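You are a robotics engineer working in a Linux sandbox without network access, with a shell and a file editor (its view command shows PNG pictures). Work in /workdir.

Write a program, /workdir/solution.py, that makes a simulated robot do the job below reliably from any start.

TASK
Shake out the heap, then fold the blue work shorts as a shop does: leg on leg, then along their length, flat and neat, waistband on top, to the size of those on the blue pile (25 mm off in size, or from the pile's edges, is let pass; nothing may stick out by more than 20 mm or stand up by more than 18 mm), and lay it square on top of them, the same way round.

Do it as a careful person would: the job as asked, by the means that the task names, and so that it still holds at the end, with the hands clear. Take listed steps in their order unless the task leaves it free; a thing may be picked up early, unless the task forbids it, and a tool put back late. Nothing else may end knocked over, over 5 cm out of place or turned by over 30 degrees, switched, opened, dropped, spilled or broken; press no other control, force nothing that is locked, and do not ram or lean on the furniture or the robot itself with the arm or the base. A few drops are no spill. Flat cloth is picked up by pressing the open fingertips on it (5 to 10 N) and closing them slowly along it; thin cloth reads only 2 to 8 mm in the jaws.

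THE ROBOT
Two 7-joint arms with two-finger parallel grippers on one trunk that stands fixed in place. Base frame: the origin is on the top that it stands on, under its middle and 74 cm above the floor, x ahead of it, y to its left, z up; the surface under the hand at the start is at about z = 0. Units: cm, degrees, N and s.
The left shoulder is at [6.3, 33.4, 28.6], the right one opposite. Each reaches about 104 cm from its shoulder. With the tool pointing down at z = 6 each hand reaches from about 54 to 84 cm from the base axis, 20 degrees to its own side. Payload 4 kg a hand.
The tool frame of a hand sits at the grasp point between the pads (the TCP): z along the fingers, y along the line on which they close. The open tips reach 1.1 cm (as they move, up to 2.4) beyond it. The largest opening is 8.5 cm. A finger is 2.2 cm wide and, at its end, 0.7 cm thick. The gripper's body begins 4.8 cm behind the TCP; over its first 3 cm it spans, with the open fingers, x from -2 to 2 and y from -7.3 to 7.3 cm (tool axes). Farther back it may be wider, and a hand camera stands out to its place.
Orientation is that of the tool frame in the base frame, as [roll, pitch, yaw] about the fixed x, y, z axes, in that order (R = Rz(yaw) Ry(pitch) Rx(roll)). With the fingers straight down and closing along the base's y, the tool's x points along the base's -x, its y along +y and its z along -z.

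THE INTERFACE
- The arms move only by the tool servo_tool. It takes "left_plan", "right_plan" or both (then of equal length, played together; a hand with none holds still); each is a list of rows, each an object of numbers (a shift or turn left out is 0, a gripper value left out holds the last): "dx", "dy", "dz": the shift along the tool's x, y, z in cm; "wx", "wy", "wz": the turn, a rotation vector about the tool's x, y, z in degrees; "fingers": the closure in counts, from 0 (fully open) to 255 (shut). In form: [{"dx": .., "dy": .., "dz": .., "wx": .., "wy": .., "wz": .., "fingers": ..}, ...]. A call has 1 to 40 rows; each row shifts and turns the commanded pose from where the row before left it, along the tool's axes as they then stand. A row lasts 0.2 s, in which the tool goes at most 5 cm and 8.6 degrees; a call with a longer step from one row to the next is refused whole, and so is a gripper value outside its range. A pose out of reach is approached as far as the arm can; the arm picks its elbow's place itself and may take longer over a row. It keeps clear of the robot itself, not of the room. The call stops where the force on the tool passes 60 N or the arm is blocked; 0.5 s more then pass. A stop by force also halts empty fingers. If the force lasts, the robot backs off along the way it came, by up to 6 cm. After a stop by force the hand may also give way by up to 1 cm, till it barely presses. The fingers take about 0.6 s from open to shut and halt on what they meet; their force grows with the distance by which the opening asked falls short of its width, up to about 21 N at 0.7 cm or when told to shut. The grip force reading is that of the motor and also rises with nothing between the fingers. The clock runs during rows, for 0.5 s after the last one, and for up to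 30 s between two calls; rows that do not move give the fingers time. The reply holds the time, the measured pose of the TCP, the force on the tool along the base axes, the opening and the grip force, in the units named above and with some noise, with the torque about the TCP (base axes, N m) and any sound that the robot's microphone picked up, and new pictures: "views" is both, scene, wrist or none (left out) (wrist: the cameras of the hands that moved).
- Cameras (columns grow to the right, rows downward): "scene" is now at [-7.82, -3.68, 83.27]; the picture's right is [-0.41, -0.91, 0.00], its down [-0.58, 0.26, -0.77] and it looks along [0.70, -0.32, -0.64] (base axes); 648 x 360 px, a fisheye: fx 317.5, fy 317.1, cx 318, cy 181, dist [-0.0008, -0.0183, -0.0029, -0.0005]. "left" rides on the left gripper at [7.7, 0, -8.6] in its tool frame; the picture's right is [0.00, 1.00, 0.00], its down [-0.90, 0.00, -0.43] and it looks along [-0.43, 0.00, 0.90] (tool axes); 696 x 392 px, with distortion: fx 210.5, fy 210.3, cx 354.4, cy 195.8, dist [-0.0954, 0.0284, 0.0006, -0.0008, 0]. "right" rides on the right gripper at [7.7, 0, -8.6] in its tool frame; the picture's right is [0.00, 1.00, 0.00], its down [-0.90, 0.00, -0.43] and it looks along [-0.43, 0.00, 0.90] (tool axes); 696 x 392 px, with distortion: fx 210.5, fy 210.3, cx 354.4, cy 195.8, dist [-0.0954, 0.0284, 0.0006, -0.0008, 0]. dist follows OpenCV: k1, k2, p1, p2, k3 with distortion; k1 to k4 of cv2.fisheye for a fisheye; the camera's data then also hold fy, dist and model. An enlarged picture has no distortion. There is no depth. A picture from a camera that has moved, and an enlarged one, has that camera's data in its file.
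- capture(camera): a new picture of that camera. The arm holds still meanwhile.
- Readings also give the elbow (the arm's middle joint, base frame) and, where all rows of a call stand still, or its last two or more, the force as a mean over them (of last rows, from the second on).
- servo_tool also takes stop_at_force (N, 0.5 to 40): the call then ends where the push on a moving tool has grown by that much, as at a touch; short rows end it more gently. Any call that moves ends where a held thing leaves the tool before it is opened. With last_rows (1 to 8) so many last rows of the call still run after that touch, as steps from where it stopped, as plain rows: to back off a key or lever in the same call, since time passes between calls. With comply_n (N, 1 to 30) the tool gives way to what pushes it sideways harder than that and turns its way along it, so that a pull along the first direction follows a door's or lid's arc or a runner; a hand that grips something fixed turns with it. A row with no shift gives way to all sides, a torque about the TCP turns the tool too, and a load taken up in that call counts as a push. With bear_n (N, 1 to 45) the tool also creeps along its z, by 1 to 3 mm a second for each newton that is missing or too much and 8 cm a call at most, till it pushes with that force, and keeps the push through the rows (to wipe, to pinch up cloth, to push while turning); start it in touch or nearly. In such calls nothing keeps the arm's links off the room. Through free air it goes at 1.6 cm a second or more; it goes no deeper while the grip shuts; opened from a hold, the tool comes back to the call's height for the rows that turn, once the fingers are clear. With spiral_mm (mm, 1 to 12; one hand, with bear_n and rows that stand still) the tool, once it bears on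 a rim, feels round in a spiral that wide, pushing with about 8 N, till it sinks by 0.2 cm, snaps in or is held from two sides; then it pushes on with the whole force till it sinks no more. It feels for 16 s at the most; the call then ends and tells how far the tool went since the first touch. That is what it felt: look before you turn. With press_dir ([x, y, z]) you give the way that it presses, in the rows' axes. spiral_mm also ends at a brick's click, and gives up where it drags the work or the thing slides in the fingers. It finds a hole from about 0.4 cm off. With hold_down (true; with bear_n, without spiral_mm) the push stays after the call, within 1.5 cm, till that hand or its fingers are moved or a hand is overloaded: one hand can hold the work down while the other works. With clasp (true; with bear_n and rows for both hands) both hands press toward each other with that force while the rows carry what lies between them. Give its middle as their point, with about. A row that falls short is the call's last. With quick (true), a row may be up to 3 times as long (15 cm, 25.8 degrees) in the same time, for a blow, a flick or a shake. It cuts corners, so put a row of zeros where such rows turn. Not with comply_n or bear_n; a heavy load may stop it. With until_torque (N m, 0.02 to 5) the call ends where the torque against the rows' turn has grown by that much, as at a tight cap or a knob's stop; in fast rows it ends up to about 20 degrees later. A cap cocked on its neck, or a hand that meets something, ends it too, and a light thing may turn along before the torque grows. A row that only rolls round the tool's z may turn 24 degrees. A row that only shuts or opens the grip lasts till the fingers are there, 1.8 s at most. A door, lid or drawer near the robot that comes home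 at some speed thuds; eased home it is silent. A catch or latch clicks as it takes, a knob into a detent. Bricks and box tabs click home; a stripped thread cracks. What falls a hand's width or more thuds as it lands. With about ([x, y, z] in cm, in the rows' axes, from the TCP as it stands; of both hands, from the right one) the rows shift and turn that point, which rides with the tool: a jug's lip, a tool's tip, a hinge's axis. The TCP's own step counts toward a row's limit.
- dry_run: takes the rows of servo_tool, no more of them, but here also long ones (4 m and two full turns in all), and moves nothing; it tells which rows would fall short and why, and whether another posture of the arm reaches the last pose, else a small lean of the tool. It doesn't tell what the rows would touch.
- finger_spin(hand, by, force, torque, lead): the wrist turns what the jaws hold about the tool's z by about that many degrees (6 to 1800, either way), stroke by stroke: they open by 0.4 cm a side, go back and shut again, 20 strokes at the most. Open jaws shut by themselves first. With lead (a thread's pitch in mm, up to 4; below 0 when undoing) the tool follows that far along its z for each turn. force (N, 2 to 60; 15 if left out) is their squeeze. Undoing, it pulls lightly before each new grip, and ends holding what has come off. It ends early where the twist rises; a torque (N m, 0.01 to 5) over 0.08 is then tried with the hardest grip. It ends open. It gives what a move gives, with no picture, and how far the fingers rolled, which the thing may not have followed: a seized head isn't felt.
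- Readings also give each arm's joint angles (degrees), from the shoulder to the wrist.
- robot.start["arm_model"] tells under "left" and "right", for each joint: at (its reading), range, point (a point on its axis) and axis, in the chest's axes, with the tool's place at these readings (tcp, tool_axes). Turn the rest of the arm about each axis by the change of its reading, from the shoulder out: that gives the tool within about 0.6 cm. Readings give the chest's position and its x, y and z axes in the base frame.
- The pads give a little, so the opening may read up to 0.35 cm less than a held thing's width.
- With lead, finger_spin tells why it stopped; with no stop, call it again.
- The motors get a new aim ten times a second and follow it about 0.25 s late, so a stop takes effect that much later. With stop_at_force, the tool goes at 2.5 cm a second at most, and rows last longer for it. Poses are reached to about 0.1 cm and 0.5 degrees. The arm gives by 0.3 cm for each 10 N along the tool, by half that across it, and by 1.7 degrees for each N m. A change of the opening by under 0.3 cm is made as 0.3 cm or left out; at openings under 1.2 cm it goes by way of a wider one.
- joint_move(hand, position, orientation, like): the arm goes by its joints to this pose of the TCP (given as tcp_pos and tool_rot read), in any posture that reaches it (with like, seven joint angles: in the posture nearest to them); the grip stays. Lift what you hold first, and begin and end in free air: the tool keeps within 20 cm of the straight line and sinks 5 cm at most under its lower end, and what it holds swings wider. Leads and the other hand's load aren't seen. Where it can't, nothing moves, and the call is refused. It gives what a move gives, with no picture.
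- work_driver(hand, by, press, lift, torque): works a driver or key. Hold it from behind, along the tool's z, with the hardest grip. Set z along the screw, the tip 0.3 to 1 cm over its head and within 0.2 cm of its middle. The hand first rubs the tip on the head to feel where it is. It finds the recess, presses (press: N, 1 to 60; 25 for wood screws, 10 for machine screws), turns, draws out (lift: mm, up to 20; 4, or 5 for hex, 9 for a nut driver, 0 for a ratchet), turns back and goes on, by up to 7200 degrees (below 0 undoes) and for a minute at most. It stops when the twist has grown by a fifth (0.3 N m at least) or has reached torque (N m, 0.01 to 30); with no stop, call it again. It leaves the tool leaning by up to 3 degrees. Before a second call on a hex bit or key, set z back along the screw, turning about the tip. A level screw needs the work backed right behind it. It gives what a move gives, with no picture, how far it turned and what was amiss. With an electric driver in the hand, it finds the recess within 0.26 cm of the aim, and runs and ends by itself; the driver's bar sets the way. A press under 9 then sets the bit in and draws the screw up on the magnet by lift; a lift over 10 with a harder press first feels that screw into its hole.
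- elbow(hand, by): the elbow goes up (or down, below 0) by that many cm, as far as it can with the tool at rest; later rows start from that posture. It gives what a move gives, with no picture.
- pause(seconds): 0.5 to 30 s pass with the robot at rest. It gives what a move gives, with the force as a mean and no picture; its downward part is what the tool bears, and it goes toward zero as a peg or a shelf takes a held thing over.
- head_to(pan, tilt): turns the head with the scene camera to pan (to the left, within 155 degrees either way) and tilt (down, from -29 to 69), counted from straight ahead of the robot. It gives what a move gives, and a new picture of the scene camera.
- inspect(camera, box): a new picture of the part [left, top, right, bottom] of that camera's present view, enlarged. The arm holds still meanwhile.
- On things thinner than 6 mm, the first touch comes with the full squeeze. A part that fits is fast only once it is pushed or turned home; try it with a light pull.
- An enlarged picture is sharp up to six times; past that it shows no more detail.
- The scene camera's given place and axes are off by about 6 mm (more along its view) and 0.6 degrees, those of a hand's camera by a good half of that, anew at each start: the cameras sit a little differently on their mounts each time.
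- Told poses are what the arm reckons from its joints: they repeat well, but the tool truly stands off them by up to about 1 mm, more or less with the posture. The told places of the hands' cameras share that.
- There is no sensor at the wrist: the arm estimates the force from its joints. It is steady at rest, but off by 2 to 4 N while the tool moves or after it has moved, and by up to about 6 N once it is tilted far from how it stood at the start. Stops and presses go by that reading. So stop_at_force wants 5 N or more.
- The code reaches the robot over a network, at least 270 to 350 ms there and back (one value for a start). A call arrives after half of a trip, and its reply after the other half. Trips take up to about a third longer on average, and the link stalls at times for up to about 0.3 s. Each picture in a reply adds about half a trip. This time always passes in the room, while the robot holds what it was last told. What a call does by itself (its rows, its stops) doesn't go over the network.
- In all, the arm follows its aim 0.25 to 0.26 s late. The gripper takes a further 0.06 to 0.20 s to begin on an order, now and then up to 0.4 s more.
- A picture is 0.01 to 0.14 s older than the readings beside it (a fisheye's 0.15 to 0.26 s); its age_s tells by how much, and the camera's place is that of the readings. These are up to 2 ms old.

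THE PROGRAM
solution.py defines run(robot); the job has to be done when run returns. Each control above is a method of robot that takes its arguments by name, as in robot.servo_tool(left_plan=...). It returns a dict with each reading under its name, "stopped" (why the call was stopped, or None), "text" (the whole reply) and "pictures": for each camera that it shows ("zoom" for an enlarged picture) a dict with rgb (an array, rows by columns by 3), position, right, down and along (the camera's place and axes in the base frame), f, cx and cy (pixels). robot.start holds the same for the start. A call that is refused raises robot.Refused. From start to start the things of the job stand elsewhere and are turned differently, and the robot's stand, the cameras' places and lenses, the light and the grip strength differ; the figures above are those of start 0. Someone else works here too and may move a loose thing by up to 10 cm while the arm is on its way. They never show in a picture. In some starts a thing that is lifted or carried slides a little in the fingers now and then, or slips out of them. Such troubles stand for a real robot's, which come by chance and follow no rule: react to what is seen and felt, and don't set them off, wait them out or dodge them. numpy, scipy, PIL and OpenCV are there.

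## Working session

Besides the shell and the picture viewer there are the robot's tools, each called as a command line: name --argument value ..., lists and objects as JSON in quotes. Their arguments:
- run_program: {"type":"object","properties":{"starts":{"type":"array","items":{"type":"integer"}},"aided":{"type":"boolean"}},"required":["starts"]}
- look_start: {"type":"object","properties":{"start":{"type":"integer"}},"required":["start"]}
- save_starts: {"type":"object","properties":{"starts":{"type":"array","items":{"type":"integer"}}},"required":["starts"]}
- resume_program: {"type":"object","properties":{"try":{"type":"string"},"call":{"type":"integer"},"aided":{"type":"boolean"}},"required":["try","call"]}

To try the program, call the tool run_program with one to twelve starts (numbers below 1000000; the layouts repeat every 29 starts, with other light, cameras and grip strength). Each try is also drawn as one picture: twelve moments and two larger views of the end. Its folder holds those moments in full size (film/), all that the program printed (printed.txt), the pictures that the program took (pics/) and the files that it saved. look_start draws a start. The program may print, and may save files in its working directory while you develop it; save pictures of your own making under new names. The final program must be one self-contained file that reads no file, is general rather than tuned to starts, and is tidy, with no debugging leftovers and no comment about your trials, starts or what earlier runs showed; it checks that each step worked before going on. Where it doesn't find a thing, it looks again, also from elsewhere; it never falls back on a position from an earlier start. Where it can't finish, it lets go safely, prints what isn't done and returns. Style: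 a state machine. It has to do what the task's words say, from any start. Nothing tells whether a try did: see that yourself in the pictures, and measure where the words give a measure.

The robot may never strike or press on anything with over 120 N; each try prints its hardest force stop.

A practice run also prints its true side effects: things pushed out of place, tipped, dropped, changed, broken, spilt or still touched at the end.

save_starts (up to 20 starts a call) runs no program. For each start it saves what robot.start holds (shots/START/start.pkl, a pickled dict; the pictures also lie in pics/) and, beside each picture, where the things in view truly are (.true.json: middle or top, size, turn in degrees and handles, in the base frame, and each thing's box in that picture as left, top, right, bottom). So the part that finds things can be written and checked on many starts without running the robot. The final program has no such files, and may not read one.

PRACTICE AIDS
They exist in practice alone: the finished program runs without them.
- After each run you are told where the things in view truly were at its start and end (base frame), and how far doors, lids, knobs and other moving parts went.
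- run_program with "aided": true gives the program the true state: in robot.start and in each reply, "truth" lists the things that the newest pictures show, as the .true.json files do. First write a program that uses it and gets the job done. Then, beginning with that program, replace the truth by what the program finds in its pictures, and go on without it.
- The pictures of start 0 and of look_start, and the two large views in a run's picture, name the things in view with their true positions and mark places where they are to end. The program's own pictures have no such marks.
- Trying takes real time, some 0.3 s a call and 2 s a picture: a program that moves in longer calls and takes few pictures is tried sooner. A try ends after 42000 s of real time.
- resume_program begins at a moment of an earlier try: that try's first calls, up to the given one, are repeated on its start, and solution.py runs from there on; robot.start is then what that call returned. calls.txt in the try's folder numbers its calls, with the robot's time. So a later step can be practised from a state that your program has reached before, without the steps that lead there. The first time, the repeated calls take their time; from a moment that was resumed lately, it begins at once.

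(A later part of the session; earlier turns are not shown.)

```bash
cd /workdir && ls && wc -l src/*.py && cat dev/build.sh && cat src/a_geo.py
```

```text
__pycache__
dev
exp
pics
runs
shots
solution.py
src
src_037
src_039
src_042
src_043
src_old
start0
  320 src/a_geo.py
  442 src/b_arms.py
  342 src/c_eye.py
  478 src/d_job.py
  151 src/d_plan.py
    2 src/variants.py
   56 src/z_dev.py
 1791 total
cd /workdir; cat src/a_geo.py src/b_arms.py src/c_eye.py src/d_plan.py src/d_job.py src/z_dev.py src/variants.py > solution.py; python3 -m py_compile solution.py
"""Shake out a pair of shorts, fold them twice and lay them on the pile.

Units are cm and degrees, in the robot's base frame.
"""
import functools
import itertools

import cv2
import numpy as np
from scipy.ndimage import binary_fill_holes, gaussian_filter1d, map_coordinates, median_filter
from scipy.optimize import least_squares
from scipy.spatial.transform import Rotation

HANDS = ("left", "right")
SIDE = {"left": 1, "right": -1}
OTHER = {"left": "right", "right": "left"}

# Outline of a folded pair: first axis from the middle fold to the side seam,
# second axis from the cross fold to the waistband.
FOLDED = np.array([(-15.5, -12.4), (11.2, -12.7), (13.4, 6.5), (5.7, 6.7),
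                   (3.7, 9.7), (3.7, 13.8), (-15.1, 14.0)])
PILE_SIZE, PILE_TOP = (31.7, 27.8), 3.2
WAIST, LENGTH = 37.4, 45.7          # of the shorts when they lie open
LIGHT_PINCH = 3.4   # an opening that gathers only the top layer
TIP = 2.4           # the shut fingertips reach this far beyond the tool point


# ---------------------------------------------------------------- geometry

def unit(v):
    v = np.asarray(v, float)
    return v / (np.linalg.norm(v) + 1e-12)


def dist(a, b):
    return np.linalg.norm(np.asarray(a, float) - b, axis=-1)


def heading(angle):
    return np.array([np.cos(np.radians(angle)), np.sin(np.radians(angle))])


def bearing(v):
    return float(np.degrees(np.arctan2(v[1], v[0])))


def wrap(angle, period=360):
    return (angle + period / 2) % period - period / 2


def short_of(value, least):
    return np.maximum(least - value, 0)


def placed(shape, origin, angle):
    """Points of a shape whose first axis is laid along the given angle."""
    shape = np.asarray(shape, float)
    return (np.asarray(origin) + shape[..., :1] * heading(angle)
            + shape[..., 1:] * heading(angle + 90))


def local(points, origin, angle):
    """The inverse of placed()."""
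    d = np.asarray(points, float) - origin
    return np.stack([d @ heading(angle), d @ heading(angle + 90)], -1)


def lifted(points, z):
    points = np.asarray(points, float)
    return np.concatenate([points, np.full(points.shape[:-1] + (1,), float(z))], -1)


def outline(polygon, spacing=0.5):
    """Evenly spaced points round a polygon."""
    ends = zip(polygon, np.roll(polygon, -1, 0))
    return np.vstack([np.linspace(a, b, max(1, int(dist(a, b) / spacing)), endpoint=False)
                      for a, b in ends])


# ---------------------------------------------------------------- plan grid

RES = 0.25
CORNER = np.array([105.0, 95.0])
GRID = np.stack(np.meshgrid(CORNER[0] - RES * np.arange(440),
                            CORNER[1] - RES * np.arange(760), indexing="ij"), -1)


def cell(points):
    """Column and row of points in the plan grid."""
    return ((CORNER - np.asarray(points, float)) / RES)[..., ::-1]


def value_at(field, points):
    c = cell(points).reshape(-1, 2)
    values = map_coordinates(field, [c[:, 1], c[:, 0]], order=1, mode="nearest")
    return values.reshape(np.shape(points)[:-1])


def disc(radius):
    size = 2 * int(round(radius / RES)) + 1
    return cv2.getStructuringElement(cv2.MORPH_ELLIPSE, (size, size))


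def depth(mask):
    """Signed distance to a mask's border, positive inside."""
    inside = cv2.distanceTransform(mask.astype("u1"), cv2.DIST_L2, 5)
    outside = cv2.distanceTransform((~mask).astype("u1"), cv2.DIST_L2, 5)
    return RES * np.clip(np.where(mask, inside - 0.5, 0.5 - outside), -999, 999)


def grown(mask, by):
    return depth(mask) > -by


def opened(mask, radius):
    return cv2.morphologyEx(mask.astype("u1"), cv2.MORPH_OPEN, disc(radius)) > 0


def filled(polygon):
    mask = np.zeros(GRID.shape[:2], "u1")
    cv2.fillPoly(mask, [np.round(cell(polygon) * 8).astype("i4")], 1, shift=3)
    return mask > 0


def border(mask):
    """Evenly spaced points round a mask, and the inward normals there."""
    rings = cv2.findContours(mask.astype("u1"), cv2.RETR_EXTERNAL, cv2.CHAIN_APPROX_NONE)[0]
    columns, rows = max(rings, key=len)[::4, 0].T
    points = gaussian_filter1d(outline(GRID[rows, columns], RES), 6, axis=0, mode="wrap")
    along = np.roll(points, -1, 0) - np.roll(points, 1, 0)
    return points, along[:, ::-1] * [-1, 1] / (np.linalg.norm(along, axis=1, keepdims=True) + 1e-9)


def area(mask):
    return mask.sum() * RES ** 2


def blobs(mask, least):
    """The connected parts of a mask with at least that area, largest first."""
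    _, labels, stats, _ = cv2.connectedComponentsWithStats(mask.astype("u1"))
    order = 1 + np.argsort(-stats[1:, 4])
    return [labels == i for i in order if stats[i, 4] * RES ** 2 >= least]


# ---------------------------------------------------------------- pictures

def project(picture, points):
    """Pixels of points in a picture, and which of them lie inside it."""
    d = np.asarray(points, float) - picture["position"]
    x, y, z = (d @ np.asarray(picture[axis]) for axis in ("right", "down", "along"))
    k = picture.get("dist")
    if k is not None and picture.get("model") == "fisheye":
        r = np.hypot(x, y) + 1e-9
        t = np.arctan2(r, z)
        gain = t * np.polyval([k[3], k[2], k[1], k[0], 1], t * t) / r
        u, v, seen = x * gain, y * gain, t < 1.1
    else:
        seen = z > 0.5
        u, v = x / np.maximum(z, 0.5), y / np.maximum(z, 0.5)
        if k is not None:
            r2 = u * u + v * v
            seen = seen & (r2 < 5)
            gain = np.polyval([k[4], k[1], k[0], 1], r2)
            u, v = (u * gain + 2 * k[2] * u * v + k[3] * (r2 + 2 * u * u),
                    v * gain + 2 * k[3] * u * v + k[2] * (r2 + 2 * v * v))
    u = u * picture["f"] + picture["cx"]
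    v = v * picture.get("fy", picture["f"]) + picture["cy"]
    rows, columns = picture["rgb"].shape[:2]
    seen = seen & (u >= 0) & (u <= columns - 1) & (v >= 0) & (v <= rows - 1)
    return np.stack([u, v], -1), seen


def sample(picture, image, points):
    """An image's values where its picture shows a 2-d array of points."""
    pixels, seen = project(picture, points)
    pixels = np.where(seen[..., None], pixels, -9).astype("f4")
    return cv2.remap(image, pixels[..., 0], pixels[..., 1], cv2.INTER_LINEAR), seen


def blueness(picture, blur=1.0):
    rgb = cv2.GaussianBlur(picture["rgb"].astype("f4"), (0, 0), blur)
    return (rgb[..., 2] - rgb[..., 0]) / (rgb.sum(-1) + 15)


def plan_blueness(picture, z):
    return sample(picture, blueness(picture), lifted(GRID, z))


def cast(picture, points, z):
    """Where the camera's rays through points meet the level z."""
    eye = np.asarray(picture["position"], float)
    d = np.asarray(points, float) - eye
    return eye[:2] + d[..., :2] * ((z - eye[2]) / np.minimum(d[..., 2:], -1.0))


def corrected(picture, error):
    """A picture with its camera moved by a shift and a turn in its own axes."""
    axes = np.array([picture[axis] for axis in ("right", "down", "along")], float).T
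    right, down, along = (axes @ Rotation.from_rotvec(error[3:], degrees=True).as_matrix()).T
    return dict(picture, position=picture["position"] + axes @ error[:3],
                right=right, down=down, along=along)


def find_pads(picture, tcp, axes):
    """A point on the shut jaws and the point where the picture seems to show it.

    The mark is the pair of light pads between the dark fingers.
    """
    step = 0.05
    face = np.sign(axes[:, 0] @ (picture["position"] - tcp))
    origin = tcp + TIP * axes[:, 2] + 1.1 * face * axes[:, 0]
    z, y = np.meshgrid(np.arange(-4.2, -0.9, step), np.arange(-1.15, 1.16, step), indexing="ij")
    mark = ((z > -3.6) & (abs(y) > 0.07) & (abs(y) < 0.58)).astype("f4")
    z, y = np.meshgrid(np.arange(-7.2, 2.1, step), np.arange(-4.15, 4.16, step), indexing="ij")
    points = origin + z[..., None] * axes[:, 2] + y[..., None] * axes[:, 1]
    grey, _ = sample(picture, picture["rgb"].astype("f4").mean(-1), points)
    match = cv2.matchTemplate(grey, cv2.GaussianBlur(mark, (0, 0), 1.2), cv2.TM_CCOEFF_NORMED)
    _, best, _, (column, row) = cv2.minMaxLoc(match)
    if best < 0.8:
        return None
    return origin, origin + (row * step - 3) * axes[:, 2] + (column * step - 3) * axes[:, 1]


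def camera_error(view, sightings):
    """The mounting error that explains where the pads were seen."""
    def misfit(error):
        moved = corrected(view, error)
        off = [project(moved, true)[0] - project(view, seen)[0] for true, seen in sightings]
        return np.r_[np.ravel(off) / 0.3, error / [0.6, 0.6, 1.2, 0.6, 0.6, 0.6]]
    return least_squares(misfit, np.zeros(6), loss="soft_l1", f_scale=3).x


def tones(picture):
    """The blueness of the table's wood and of the cloth."""
    blue, seen = plan_blueness(picture, 0)
    wood = float(np.percentile(blue[seen & (dist(GRID, (26, 0)) < 12)], 40))
    near = seen & (GRID[..., 0] > 18) & (dist(GRID, (0, 0)) < 90)
    cloth = opened(near & (blue > wood + 0.17) & (blue < wood + 0.33), 5)
    return wood, float(np.percentile(blue[cloth], 60)) if cloth.any() else wood + 0.23


def find_table(picture, wood, hidden):
    """The corners of the table top: the rectangle best lined by steps from wood to dark."""
    blue, seen = plan_blueness(picture, 0)
    red = cv2.GaussianBlur(picture["rgb"][..., 0].astype("f4"), (0, 0), 0.7)
    light = sample(picture, np.log(red + 10), lifted(GRID, 0))[0]
    layers = np.dstack([light, blue, seen & ~hidden]).astype("f4")
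    along, across = np.arange(-20, 115.0), np.arange(-95, 96.0)
    lattice = np.stack(np.meshgrid(along, across, indexing="ij"), -1)
    fits = []
    for angle in np.arange(-70, 70.1, 1):
        where = cell(placed(lattice, (0, 0), angle)).astype("f4")
        turned = cv2.remap(layers, where, None, cv2.INTER_LINEAR)

        def edge(way, axis):
            inner, outer = np.roll(turned, way, axis), np.roll(turned, -way, axis)
            step = np.clip((inner[..., 0] - outer[..., 0]) / 0.25, 0, 1)
            counts = (inner[..., 1] < wood + 0.06) & (np.roll(outer, -way, axis)[..., 1] < wood + 0.17)
            return (step * counts - 0.2) * inner[..., 2] * outer[..., 2]

        lefts = np.where(across > 10, edge(1, 1).cumsum(0), -99)
        rights = np.where(across < -10, edge(-1, 1).cumsum(0), -99)
        fronts = edge(1, 0).cumsum(1)
        rows, left, right = np.arange(len(along)), lefts.argmax(1), rights.argmax(1)
        score = lefts[rows, left] + rights[rows, right] + fronts[rows, left] - fronts[rows, right]
        far = np.where(along > 45, score, -99).argmax()
        fits.append((score[far], angle, along[far], across[left[far]], across[right[far]]))
    _, angle, far, left, right = max(fits)
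    return placed([(-20, right), (far, right), (far, left), (-20, left)], (0, 0), angle)


def fit_outline(shape, mask, hidden, guesses, foot=None):
    """The (misfit, origin, angle) of a shape whose border best follows a mask's.

    The misfit is the share of the area in which the two differ. For a thick
    thing, foot tells where the picture shows the lower end of its sides.
    """
    field, blind = depth(mask), depth(hidden)
    rim = outline(shape)

    def offsets(x):
        points = placed(rim, x[:2], x[2])
        off = value_at(field, points)
        if foot is not None:
            off = np.minimum(off, value_at(field, foot(points)))
        return np.where(value_at(blind, points) > -1, 0.3, off)

    def misfit(x):
        return area((filled(placed(shape, x[:2], x[2])) ^ mask) & ~hidden) / max(area(mask), 1)

    fits = [least_squares(offsets, guess, loss="cauchy", f_scale=0.5, max_nfev=25).x
            for guess in sorted(guesses, key=misfit)[:5]]
    best = min(fits, key=misfit)
    return misfit(best), best[:2], wrap(best[2])


def find_pile(picture, parts, hidden):
    """The (misfit, centre, angle) of the pile, from the pieces of cloth seen at its top's level."""
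    def foot(points):
        return cast(picture, lifted(points, PILE_TOP / 2), PILE_TOP)

    fits = [(1.0, np.zeros(2), 0.0)]
    for part in parts:
        part = binary_fill_holes(part)
        middle = GRID[part].mean(0)
        guesses = [np.r_[middle - placed((-2.5, -1), (0, 0), a), a] for a in range(0, 360, 10)]
        fits.append(fit_outline(FOLDED, part, hidden, guesses, foot))
    return min(fits, key=lambda fit: fit[0])


def shadow(picture, rods, z):
    """What rods (end, end, radius) hide of the level z in a picture."""
    eye = np.asarray(picture["position"], float)
    rays = lifted(GRID[::2, ::2], z) - eye
    rays /= np.linalg.norm(rays, axis=-1, keepdims=True)
    hidden = np.zeros(rays.shape[:2], bool)
    for a, b, radius in rods:
        for point in np.linspace(a, b, 2 + int(dist(a, b) / 4)) - eye:
            hidden |= rays @ point > np.sqrt(max(point @ point - radius ** 2, 0))
    return hidden.repeat(2, 0).repeat(2, 1)
```

```bash
cd /workdir && cat src/b_arms.py
```

```text
# ---------------------------------------------------------------- arms
#
# A pose is [x, y, z, yaw, lean_x, lean_y]: the place of the shut fingertips, the
# side on which the hand's camera stands, and where the fingers point off the plumb.

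UPPER_ARM, FOREARM, HAND = 42.1, 31.4, 33.4
DOWN = np.diag([1.0, -1.0, -1.0])
# The knuckles and the camera's corners, from the fingertips, in the tool's axes.
BULGES = np.array([(0, 7, -8.5), (0, -7, -8.5), (10, 4, -10), (10, -4, -10)])


def shoulder(hand):
    return np.array([6.0, 33.0 * SIDE[hand], 28.6])


def tool_axes(pose):
    lean = Rotation.from_rotvec([pose[5], -pose[4], 0], degrees=True)
    return (lean * Rotation.from_euler("z", pose[3], degrees=True)).as_matrix() @ DOWN


def posture(hand, tip, leans):
    """For each lean: how far the arm is from being at ease, and its upper arm's angle from upright."""
    size = np.linalg.norm(leans, axis=-1, keepdims=True) + 1e-9
    axis = np.concatenate([np.sin(np.radians(size)) * leans / size, -np.cos(np.radians(size))], -1)
    wrist = tip - HAND * axis - shoulder(hand)
    span, out = np.linalg.norm(wrist, axis=-1), np.linalg.norm(wrist[..., :2], axis=-1)
    rise = np.arctan2(wrist[..., 2], out)

    def corner(side, other):
        return np.arccos(np.clip((side ** 2 + span ** 2 - other ** 2) / (2 * side * span), -1, 1))

    slope = rise - corner(FOREARM, UPPER_ARM)
    along = np.cos(slope) * (wrist[..., :2] * axis[..., :2]).sum(-1) / out + np.sin(slope) * axis[..., 2]
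    bend = np.degrees(np.arccos(np.clip(along, -1, 1)))
    return (np.maximum.reduce([0 * span, span - 70.5, 30 - span, 15 - out, (bend - 106) / 2]),
            90 - np.degrees(rise + corner(UPPER_ARM, FOREARM)))


def eased(hand, pose, way=None):
    """The pose with the least added lean, along a given way or else the arm's, that is at ease.

    An upright upper arm is shunned too, as the arm winds itself up there.
    """
    pose = np.array(pose, float)
    if way is None:
        way = unit(pose[:2] - shoulder(hand)[:2])
    amounts = np.arange(-60, 101.0)
    leans = pose[4:] + amounts[:, None] * way
    strain, tilt = posture(hand, pose[:3], leans)
    pose[4:] = leans[np.argmin(100 * strain + 3 * short_of(tilt, 9) + abs(amounts))]
    return pose


def aloft(hand, xy, z, yaw):
    return eased(hand, np.r_[xy, z, yaw, 0, 0])


def level(hand, xy, z, yaw):
    """A pose with both fingertips at the height z, leaning no more than the reach needs.

    A hand that must lean far stays higher, so that no other part of it comes lower.
    """
    pose = eased(hand, np.r_[xy, z, yaw, 0, 0], heading(yaw))
    if np.hypot(*pose[4:]) > 50 or posture(hand, pose[:3], pose[4:])[0] > 0.5:
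        pose = aloft(hand, xy, z, yaw)
    up = tool_axes(pose)[2]
    pose[2] += max(1.1 * np.hypot(*up[:2]), -(BULGES @ up).min() - 0.5)
    return pose


def raised(pose, by):
    return pose + [0, 0, by, 0, 0, 0]


def shifted(pose, by):
    return pose + np.r_[by, 0, 0, 0, 0]


def closure(opening):
    return int(round(255 * (1 - opening / 8.5)))


class Setback(Exception):
    """A step didn't work; the cloth has to be taken up afresh."""


class Arms:
    """The two arms, moved along poses."""

    def __init__(self, robot):
        self.robot = robot
        self.poses = {}
        self.shut = dict.fromkeys(HANDS, False)
        self.latest = None      # the hand that pinched last
        self.holding = []       # the hands that should have held on through the last rows
        self.read(robot.start)

    def read(self, reply):
        self.reply = reply
        for hand in HANDS:
            axes = self.axes(hand)
            tip = self.tcp(hand) + TIP * axes[:, 2]
            lean = np.degrees(np.arccos(np.clip(-axes[2, 2], -1, 1))) * unit(axes[:2, 2])
            yaw = bearing((tool_axes([0, 0, 0, 0, *lean]) @ DOWN).T @ axes[:, 0])
            out = bearing(tip - shoulder(hand))
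            self.poses[hand] = np.r_[tip, out + wrap(yaw - out), lean]
        return reply

    def tcp(self, hand):
        return np.array(self.reply[hand + "_tcp_pos"], float)

    def axes(self, hand):
        return Rotation.from_euler("xyz", self.reply[hand + "_tool_rot"], degrees=True).as_matrix()

    def xy(self, hand):
        return self.poses[hand][:2]

    def yaw(self, hand):
        return self.poses[hand][3]

    def width(self, hand):
        return self.reply[hand + "_width"]

    def holds(self, hand):
        return self.shut[hand] and self.width(hand) > 0.12

    def span(self):
        return float(dist(self.poses["left"][:3], self.poses["right"][:3]))

    def links(self):
        """The arms' white links as rods (end, end, radius)."""
        rods = []
        for hand in HANDS:
            top, elbow = shoulder(hand), np.array(self.reply[hand + "_elbow"], float)
            wrist, flange = self.tcp(hand) - np.outer((31, 18), self.axes(hand)[:, 2])
            rods += [(top * [1, 1, 0], top, 6), (top, elbow, 7), (elbow, wrist, 6), (wrist, flange, 5.5)]
        return rods

    def grippers(self):
        """The dark grippers, with their cameras, as rods."""
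        rods = []
        for hand in HANDS:
            tcp, (front, _, along) = self.tcp(hand), self.axes(hand).T
            palm = tcp - 9 * along
            rods += [(tcp - 18 * along, palm, 5.5), (palm, palm + 7 * front, 4), (palm, tcp, 3)]
        return rods

    def fingers(self, hand):
        """The open fingers as rods."""
        tcp, (_, across, along) = self.tcp(hand), self.axes(hand).T
        return [(tcp + side * 5 * across + 1.5 * along, tcp + side * 6 * across - 6 * along, 2)
                for side in (1, -1)] + [(tcp - 6 * along - 5 * across, tcp - 6 * along + 5 * across, 2.5)]

    def rows(self, hand, poses, fingers):
        place, axes, rows = self.tcp(hand), self.axes(hand), []
        for i, pose in enumerate(poses):
            to_axes = tool_axes(pose)
            to_place = pose[:3] - TIP * to_axes[:, 2]
            turn = Rotation.from_matrix(axes.T @ to_axes).as_rotvec(degrees=True)
            row = dict(zip(("dx", "dy", "dz", "wx", "wy", "wz"),
                           map(float, np.r_[axes.T @ (to_place - place), turn])))
            if fingers is not None:
                counts = np.atleast_1d(fingers)
                row["fingers"] = int(counts[min(i, len(counts) - 1)])
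                self.shut[hand] = row["fingers"] == 255
            rows.append(row)
            place, axes = to_place, to_axes
        return rows

    def play(self, paths, fingers=None, **options):
        """Runs one row for each pose. Fingers: counts for all hands, or by hand."""
        counts = fingers if isinstance(fingers, dict) else dict.fromkeys(paths, fingers)
        self.holding = [hand for hand in HANDS if self.holds(hand) and counts.get(hand) is None]
        plans = {hand + "_plan": self.rows(hand, poses, counts.get(hand))
                 for hand, poses in paths.items()}
        return self.read(self.robot.servo_tool(**plans, **options))

    def route(self, stations, step):
        """Poses, one for each row, that lead the hands together through the stations."""
        turn = 7.5 if step < 5 else min(2.2 * step, 22)
        here = {hand: self.poses[hand] for station in stations for hand in station}
        paths = {hand: [] for hand in here}
        for station in stations:
            goal = {hand: np.asarray(station.get(hand, here[hand]), float) for hand in here}
            ts = np.linspace(0, 1, 41)
            fine = {hand: np.array([here[hand] + t * (goal[hand] - here[hand]) for t in ts])
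                    for hand in here}
            for hand in here:
                fine[hand][1:] = [eased(hand, pose) if pose[2] > 7 else pose for pose in fine[hand][1:]]
                goal[hand] = fine[hand][-1]
            moves = np.array([np.diff(poses, axis=0) for poses in fine.values()])
            turns = np.linalg.norm(moves[..., 3:], axis=-1)
            shifts = np.linalg.norm(moves[..., :3], axis=-1) + TIP * np.radians(turns)
            clock = np.r_[0, np.cumsum(np.maximum(shifts / step, turns / turn).max(0) + 1e-6)]
            ticks = np.linspace(0, clock[-1], int(np.ceil(clock[-1])) + 1)[1:]
            for hand in here:
                paths[hand] += list(np.stack([np.interp(ticks, clock, c) for c in fine[hand].T], -1))
            here = goal
        return paths

    def move(self, *stations, step=9.0, fingers=None):
        """Moves through stations, each a pose by hand, at step cm a row."""
        paths = self.route(stations, step)
        for _ in range(4):
            for first in range(0, len(next(iter(paths.values()))), 40):
                part = {hand: poses[first:first + 40] for hand, poses in paths.items()}
                reply = self.play(part, fingers, quick=step > 5 or first > 0)
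                self.check_stop(reply)
                gaps = np.max([dist(np.array(poses)[:, :3], self.poses[hand][:3])
                               for hand, poses in part.items()], axis=0)
                if gaps[-1] > 1.2 or reply["stopped"]:
                    break
            else:
                return
            log('SHORT', gaps[-1].round(1), reply['text'].replace('\n', ' | '))  #DEV
            self.raise_elbows()
            rest = range(first + min(gaps.argmin() + 1, len(gaps) - 1), len(next(iter(paths.values()))))
            paths = self.route([{hand: poses[i] for hand, poses in paths.items()} for i in rest], step)
        if gaps[-1] > 4:
            raise Setback("an arm can't get where it should")

    def swing(self, start, goal):
        """Stations that lead free hands round their shoulders rather than close past them."""
        stations = [{} for _ in range(4)]
        for hand in goal:
            centre = shoulder(hand)[:2]
            a, b = start[hand][:2] - centre, goal[hand][:2] - centre
            for station, t in zip(stations, (0.25, 0.5, 0.75, 1)):
                pose = (1 - t) * start[hand] + t * goal[hand]
                pose[:2] = centre + (((1 - t) * np.hypot(*a) + t * np.hypot(*b))
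                                     * heading((1 - t) * bearing(a) + t * bearing(b)))
                station[hand] = eased(hand, pose) if t < 1 else pose
        return stations

    def rest_pose(self, hand):
        return np.array([40.0, 56.0 * SIDE[hand], 26, 0, 0, 0])

    def unwind(self, hand, pose):
        """Goes to a pose by the joints, into the usual posture: elbow up and wrist unwound."""
        axes, out = tool_axes(pose), bearing(pose[:3] - shoulder(hand))
        try:
            self.read(self.robot.joint_move(
                hand=hand, position=(pose[:3] - TIP * axes[:, 2]).tolist(),
                orientation=Rotation.from_matrix(axes).as_euler("xyz", degrees=True).tolist(),
                like=[-SIDE[hand] * out, 18, 0, 90, 0, 72, SIDE[hand] * out]))
        except self.robot.Refused:
            log('REFUSED unwind', hand)  #DEV
            self.move(*self.swing(self.poses, {hand: pose}))

    def home(self, hands=HANDS):
        """Sends hands to their rest poses, first the one that is most on the other's side."""
        for hand in sorted(hands, key=lambda hand: SIDE[hand] * self.xy(hand)[1]):
            self.unwind(hand, self.rest_pose(hand))

    def twisted(self, hand):
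        """Whether the arm has wound itself far from its usual posture."""
        joints = self.reply[hand + "_joint angles"]
        out = bearing(self.poses[hand][:3] - shoulder(hand))
        return abs(joints[0] + SIDE[hand] * out) > 80 or abs(joints[2]) > 100 or abs(joints[4]) > 80

    def raise_elbows(self):
        """Brings up an elbow that has drifted sideways; the hands stay where they are."""
        for hand in HANDS:
            _, tilt, drift = self.reply[hand + "_joint angles"][:3]
            if tilt > 12 and 45 < abs(drift) < 100:
                note('elbow ' + hand)  #DEV
                self.read(self.robot.elbow(hand=hand, by=20))
                note('  ->')  #DEV

    def lift(self, z, hands=HANDS):
        """A station straight above the hands, at z or higher."""
        return {hand: raised(self.poses[hand], max(0, z - self.poses[hand][2])) for hand in hands}

    def withdraw(self, hands=HANDS, fingers=None):
        """Straight up from the cloth, and out of the head camera's way."""
        up = self.lift(14, hands)
        self.move({hand: raised(self.poses[hand], 2) for hand in hands}, up,
                  *self.swing(up, {hand: self.rest_pose(hand) for hand in hands}), step=12, fingers=fingers)
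        self.home([hand for hand in hands if self.twisted(hand)])

    def let_go(self, hands=HANDS, opening=5.0):
        self.play({hand: [self.poses[hand]] * 2 for hand in hands}, closure(opening))

    def reach(self, low, openings):
        """Brings free hands down on poses by hand, from above."""
        for hand in filter(self.twisted, low):
            self.move(self.lift(18, [hand]))
            self.home([hand])
        start = self.lift(12, low)
        self.move(start, *self.swing(start, {hand: raised(pose, 11) for hand, pose in low.items()}),
                  {hand: raised(pose, 2.5) for hand, pose in low.items()}, low, low,
                  fingers={hand: closure(openings[hand]) for hand in low})

    def pinch(self, grips, over=0.0, force=7):
        """Presses the open tips on the cloth and closes them slowly along it."""
        self.reach({hand: level(hand, grip.place, over + 0.5, grip.yaw) for hand, grip in grips.items()},
                   {hand: grip.opening for hand, grip in grips.items()})
        self.work_fingers(grips, np.r_[0, 0, 0, np.linspace(0, 1, 7)], force)
        self.latest = next(iter(grips))
        note('pinch')  #DEV

    def work_fingers(self, grips, shares, force):
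        """Moves the pressing fingertips through shares of their grips' closing."""
        self.play({hand: [self.poses[hand]] * len(shares) for hand in grips},
                  {hand: [closure(grip.opening + share * (grip.rest - grip.opening)) for share in shares]
                   for hand, grip in grips.items()}, bear_n=force)

    def both_hold(self, thickness):
        return all(self.width(hand) > thickness for hand in HANDS)

    def grasp(self, grips, thickness, over=0.0, force=7):
        """Pinches with both hands, and tells whether they hold that thickness, also when lifted a little.

        If they don't, they spread the cloth out again and leave it.
        """
        self.pinch(grips, over, force)
        if self.both_hold(thickness):
            low = dict(self.poses)
            self.move(self.lift(3.5), step=3)
            note('lifted')  #DEV
            if self.both_hold(thickness):
                return True
            self.move(low, step=3)
        self.work_fingers(grips, np.linspace(0.8, 0, 6), force)
        self.withdraw()
        return False

    def pat(self, hand, poses, opening):
        """Dabs the fingertips down on each pose in turn, and withdraws."""
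        start = self.lift(12, [hand])
        self.move(start, *self.swing(start, {hand: raised(poses[0], 8)}), fingers=closure(opening))
        self.move(*[{hand: raised(pose, z)} for pose in poses for z in (6.5, 3.2, 0, 0, 0, 4, 6.5)], step=7)
        self.withdraw([hand])

    def shake(self, hands=HANDS, stroke=8):
        reply = self.play({hand: [raised(self.poses[hand], -stroke), self.poses[hand]] * 2
                           + [self.poses[hand]] * 2 for hand in hands}, quick=True)
        self.check_stop(reply)

    def check_stop(self, reply):
        """A stop is harmless only if it is for cloth that left a hand, and no hand has lost its hold by that."""
        if reply["stopped"]:
            log('STOP', reply['stopped'])  #DEV
            if "left the tool" not in reply["stopped"]:
                raise Setback("a move was stopped: " + reply["stopped"])
            self.check_hold(self.holding)

    def check_hold(self, hands=HANDS):
        for hand in hands:
            if not self.holds(hand):
                raise Setback("the %s hand doesn't hold the cloth" % hand)


class Grip:
    """A pinch: its place and yaw, and the openings before and after."""

    def __init__(self, place, yaw, opening, rest=0.0):
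        self.place, self.yaw, self.opening, self.rest = np.asarray(place, float), yaw, opening, rest


def roll(hand, place, yaw):
    """How far a wrist is rolled from its middle."""
    return abs(yaw - bearing(place - shoulder(hand)[:2]))


def choose_yaws(grips, later=None):
    """Turns each grip by half a turn or not, to leave the wrists the most room.

    Later holds the places by hand to which the cloth is then carried.
    """
    hands = list(grips)
    axis = bearing(grips["left"].place - grips["right"].place) if later else 0
    turn = wrap(bearing(later["left"] - later["right"]) - axis) if later else 0

    def cost(yaws):
        rolls = [roll(hand, grips[hand].place, yaw) for hand, yaw in zip(hands, yaws)]
        if later is None:
            return max(rolls)
        rolls += [roll(hand, later[hand], yaw + turn) for hand, yaw in zip(hands, yaws)]
        cameras = [grips[hand].place + 11 * heading(yaw) for hand, yaw in zip(hands, yaws)]
        camera_under = sum(0.1 * short_of(90, dist(later[hand], shoulder(hand)[:2])) * angle
                           for hand, angle in zip(hands, rolls[2:]))
        return max(rolls) + 0.1 * sum(rolls) + camera_under + 30 * short_of(dist(*cameras), 6)

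    options = [wrap(grips[hand].yaw, 180) + np.array([-180, 0, 180]) for hand in hands]
    for hand, yaw in zip(hands, min(itertools.product(*options), key=cost)):
        grips[hand].yaw = float(yaw)
    return grips


class Hold:
    """Cloth that hangs between the two hands, which keep their distance and their yaws to it."""

    def __init__(self, arms, span, yaw=None):
        self.arms, self.span = arms, span
        self.middle = (arms.xy("left") + arms.xy("right")) / 2
        self.axis = bearing(arms.xy("left") - arms.xy("right"))
        self.height = arms.poses["left"][2]
        self.yaws = {hand: arms.yaw(hand) - self.axis if yaw is None else yaw for hand in HANDS}

    def station(self, middle, z, make=aloft):
        half = self.span / 2 * heading(self.axis)
        return {hand: make(hand, middle + SIDE[hand] * half, z, self.axis + self.yaws[hand]) for hand in HANDS}

    def carry(self, places, z):
        """Lifts the cloth, and brings the hands over places by hand."""
        start, axis, goal = self.middle, self.axis, (places["left"] + places["right"]) / 2
        turn = wrap(bearing(places["left"] - places["right"]) - axis)
        stations = [self.arms.lift(6), self.station(start, 0.55 * z)]
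        for share in np.linspace(0, 1, 3 + int(abs(turn) / 20))[1:]:
            self.axis = axis + share * turn
            stations.append(self.station(start + share * (goal - start), z * min(1, 0.55 + share)))
        self.middle, self.height = goal, z
        self.arms.move(*stations, step=8)
        self.arms.check_hold()

    def stretch(self, most, slack):
        """Draws the hands apart till the cloth is taut, then gives it some slack."""
        arms, stations = self.arms, []
        for self.span in np.linspace(self.span, most, 2 + int((most - self.span) / 2))[1:]:
            stations.append(self.station(self.middle, self.height))
        arms.play({hand: [station[hand] for station in stations] for hand in HANDS}, stop_at_force=6)
        self.span = arms.span() - slack
        log('span', round(arms.span(), 1))  #DEV
        arms.move(self.station(self.middle, self.height))

    def lay(self, end, way, path, over=0.0, step=7.0):
        """Draws the cloth out along a way, by a path of (distance before the end, height)."""
        self.middle = end
        self.arms.move(*[self.station(end - back * way, over + z, aloft if z > 4 else level)
                         for back, z in path], step=step)
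        self.arms.check_hold()

    def release(self, sweep, opening):
        """Opens the hands and sweeps each a little way, so that the pinched pleat falls over."""
        arms, paths = self.arms, {}
        for hand in HANDS:
            pose = raised(arms.poses[hand], 0.4 * opening * abs(arms.axes(hand)[2, 1]))
            paths[hand] = [eased(hand, shifted(pose, share * sweep)) for share in (0, 0.2, 0.6, 1, 1)]
        arms.play(paths, closure(opening), quick=True)
```

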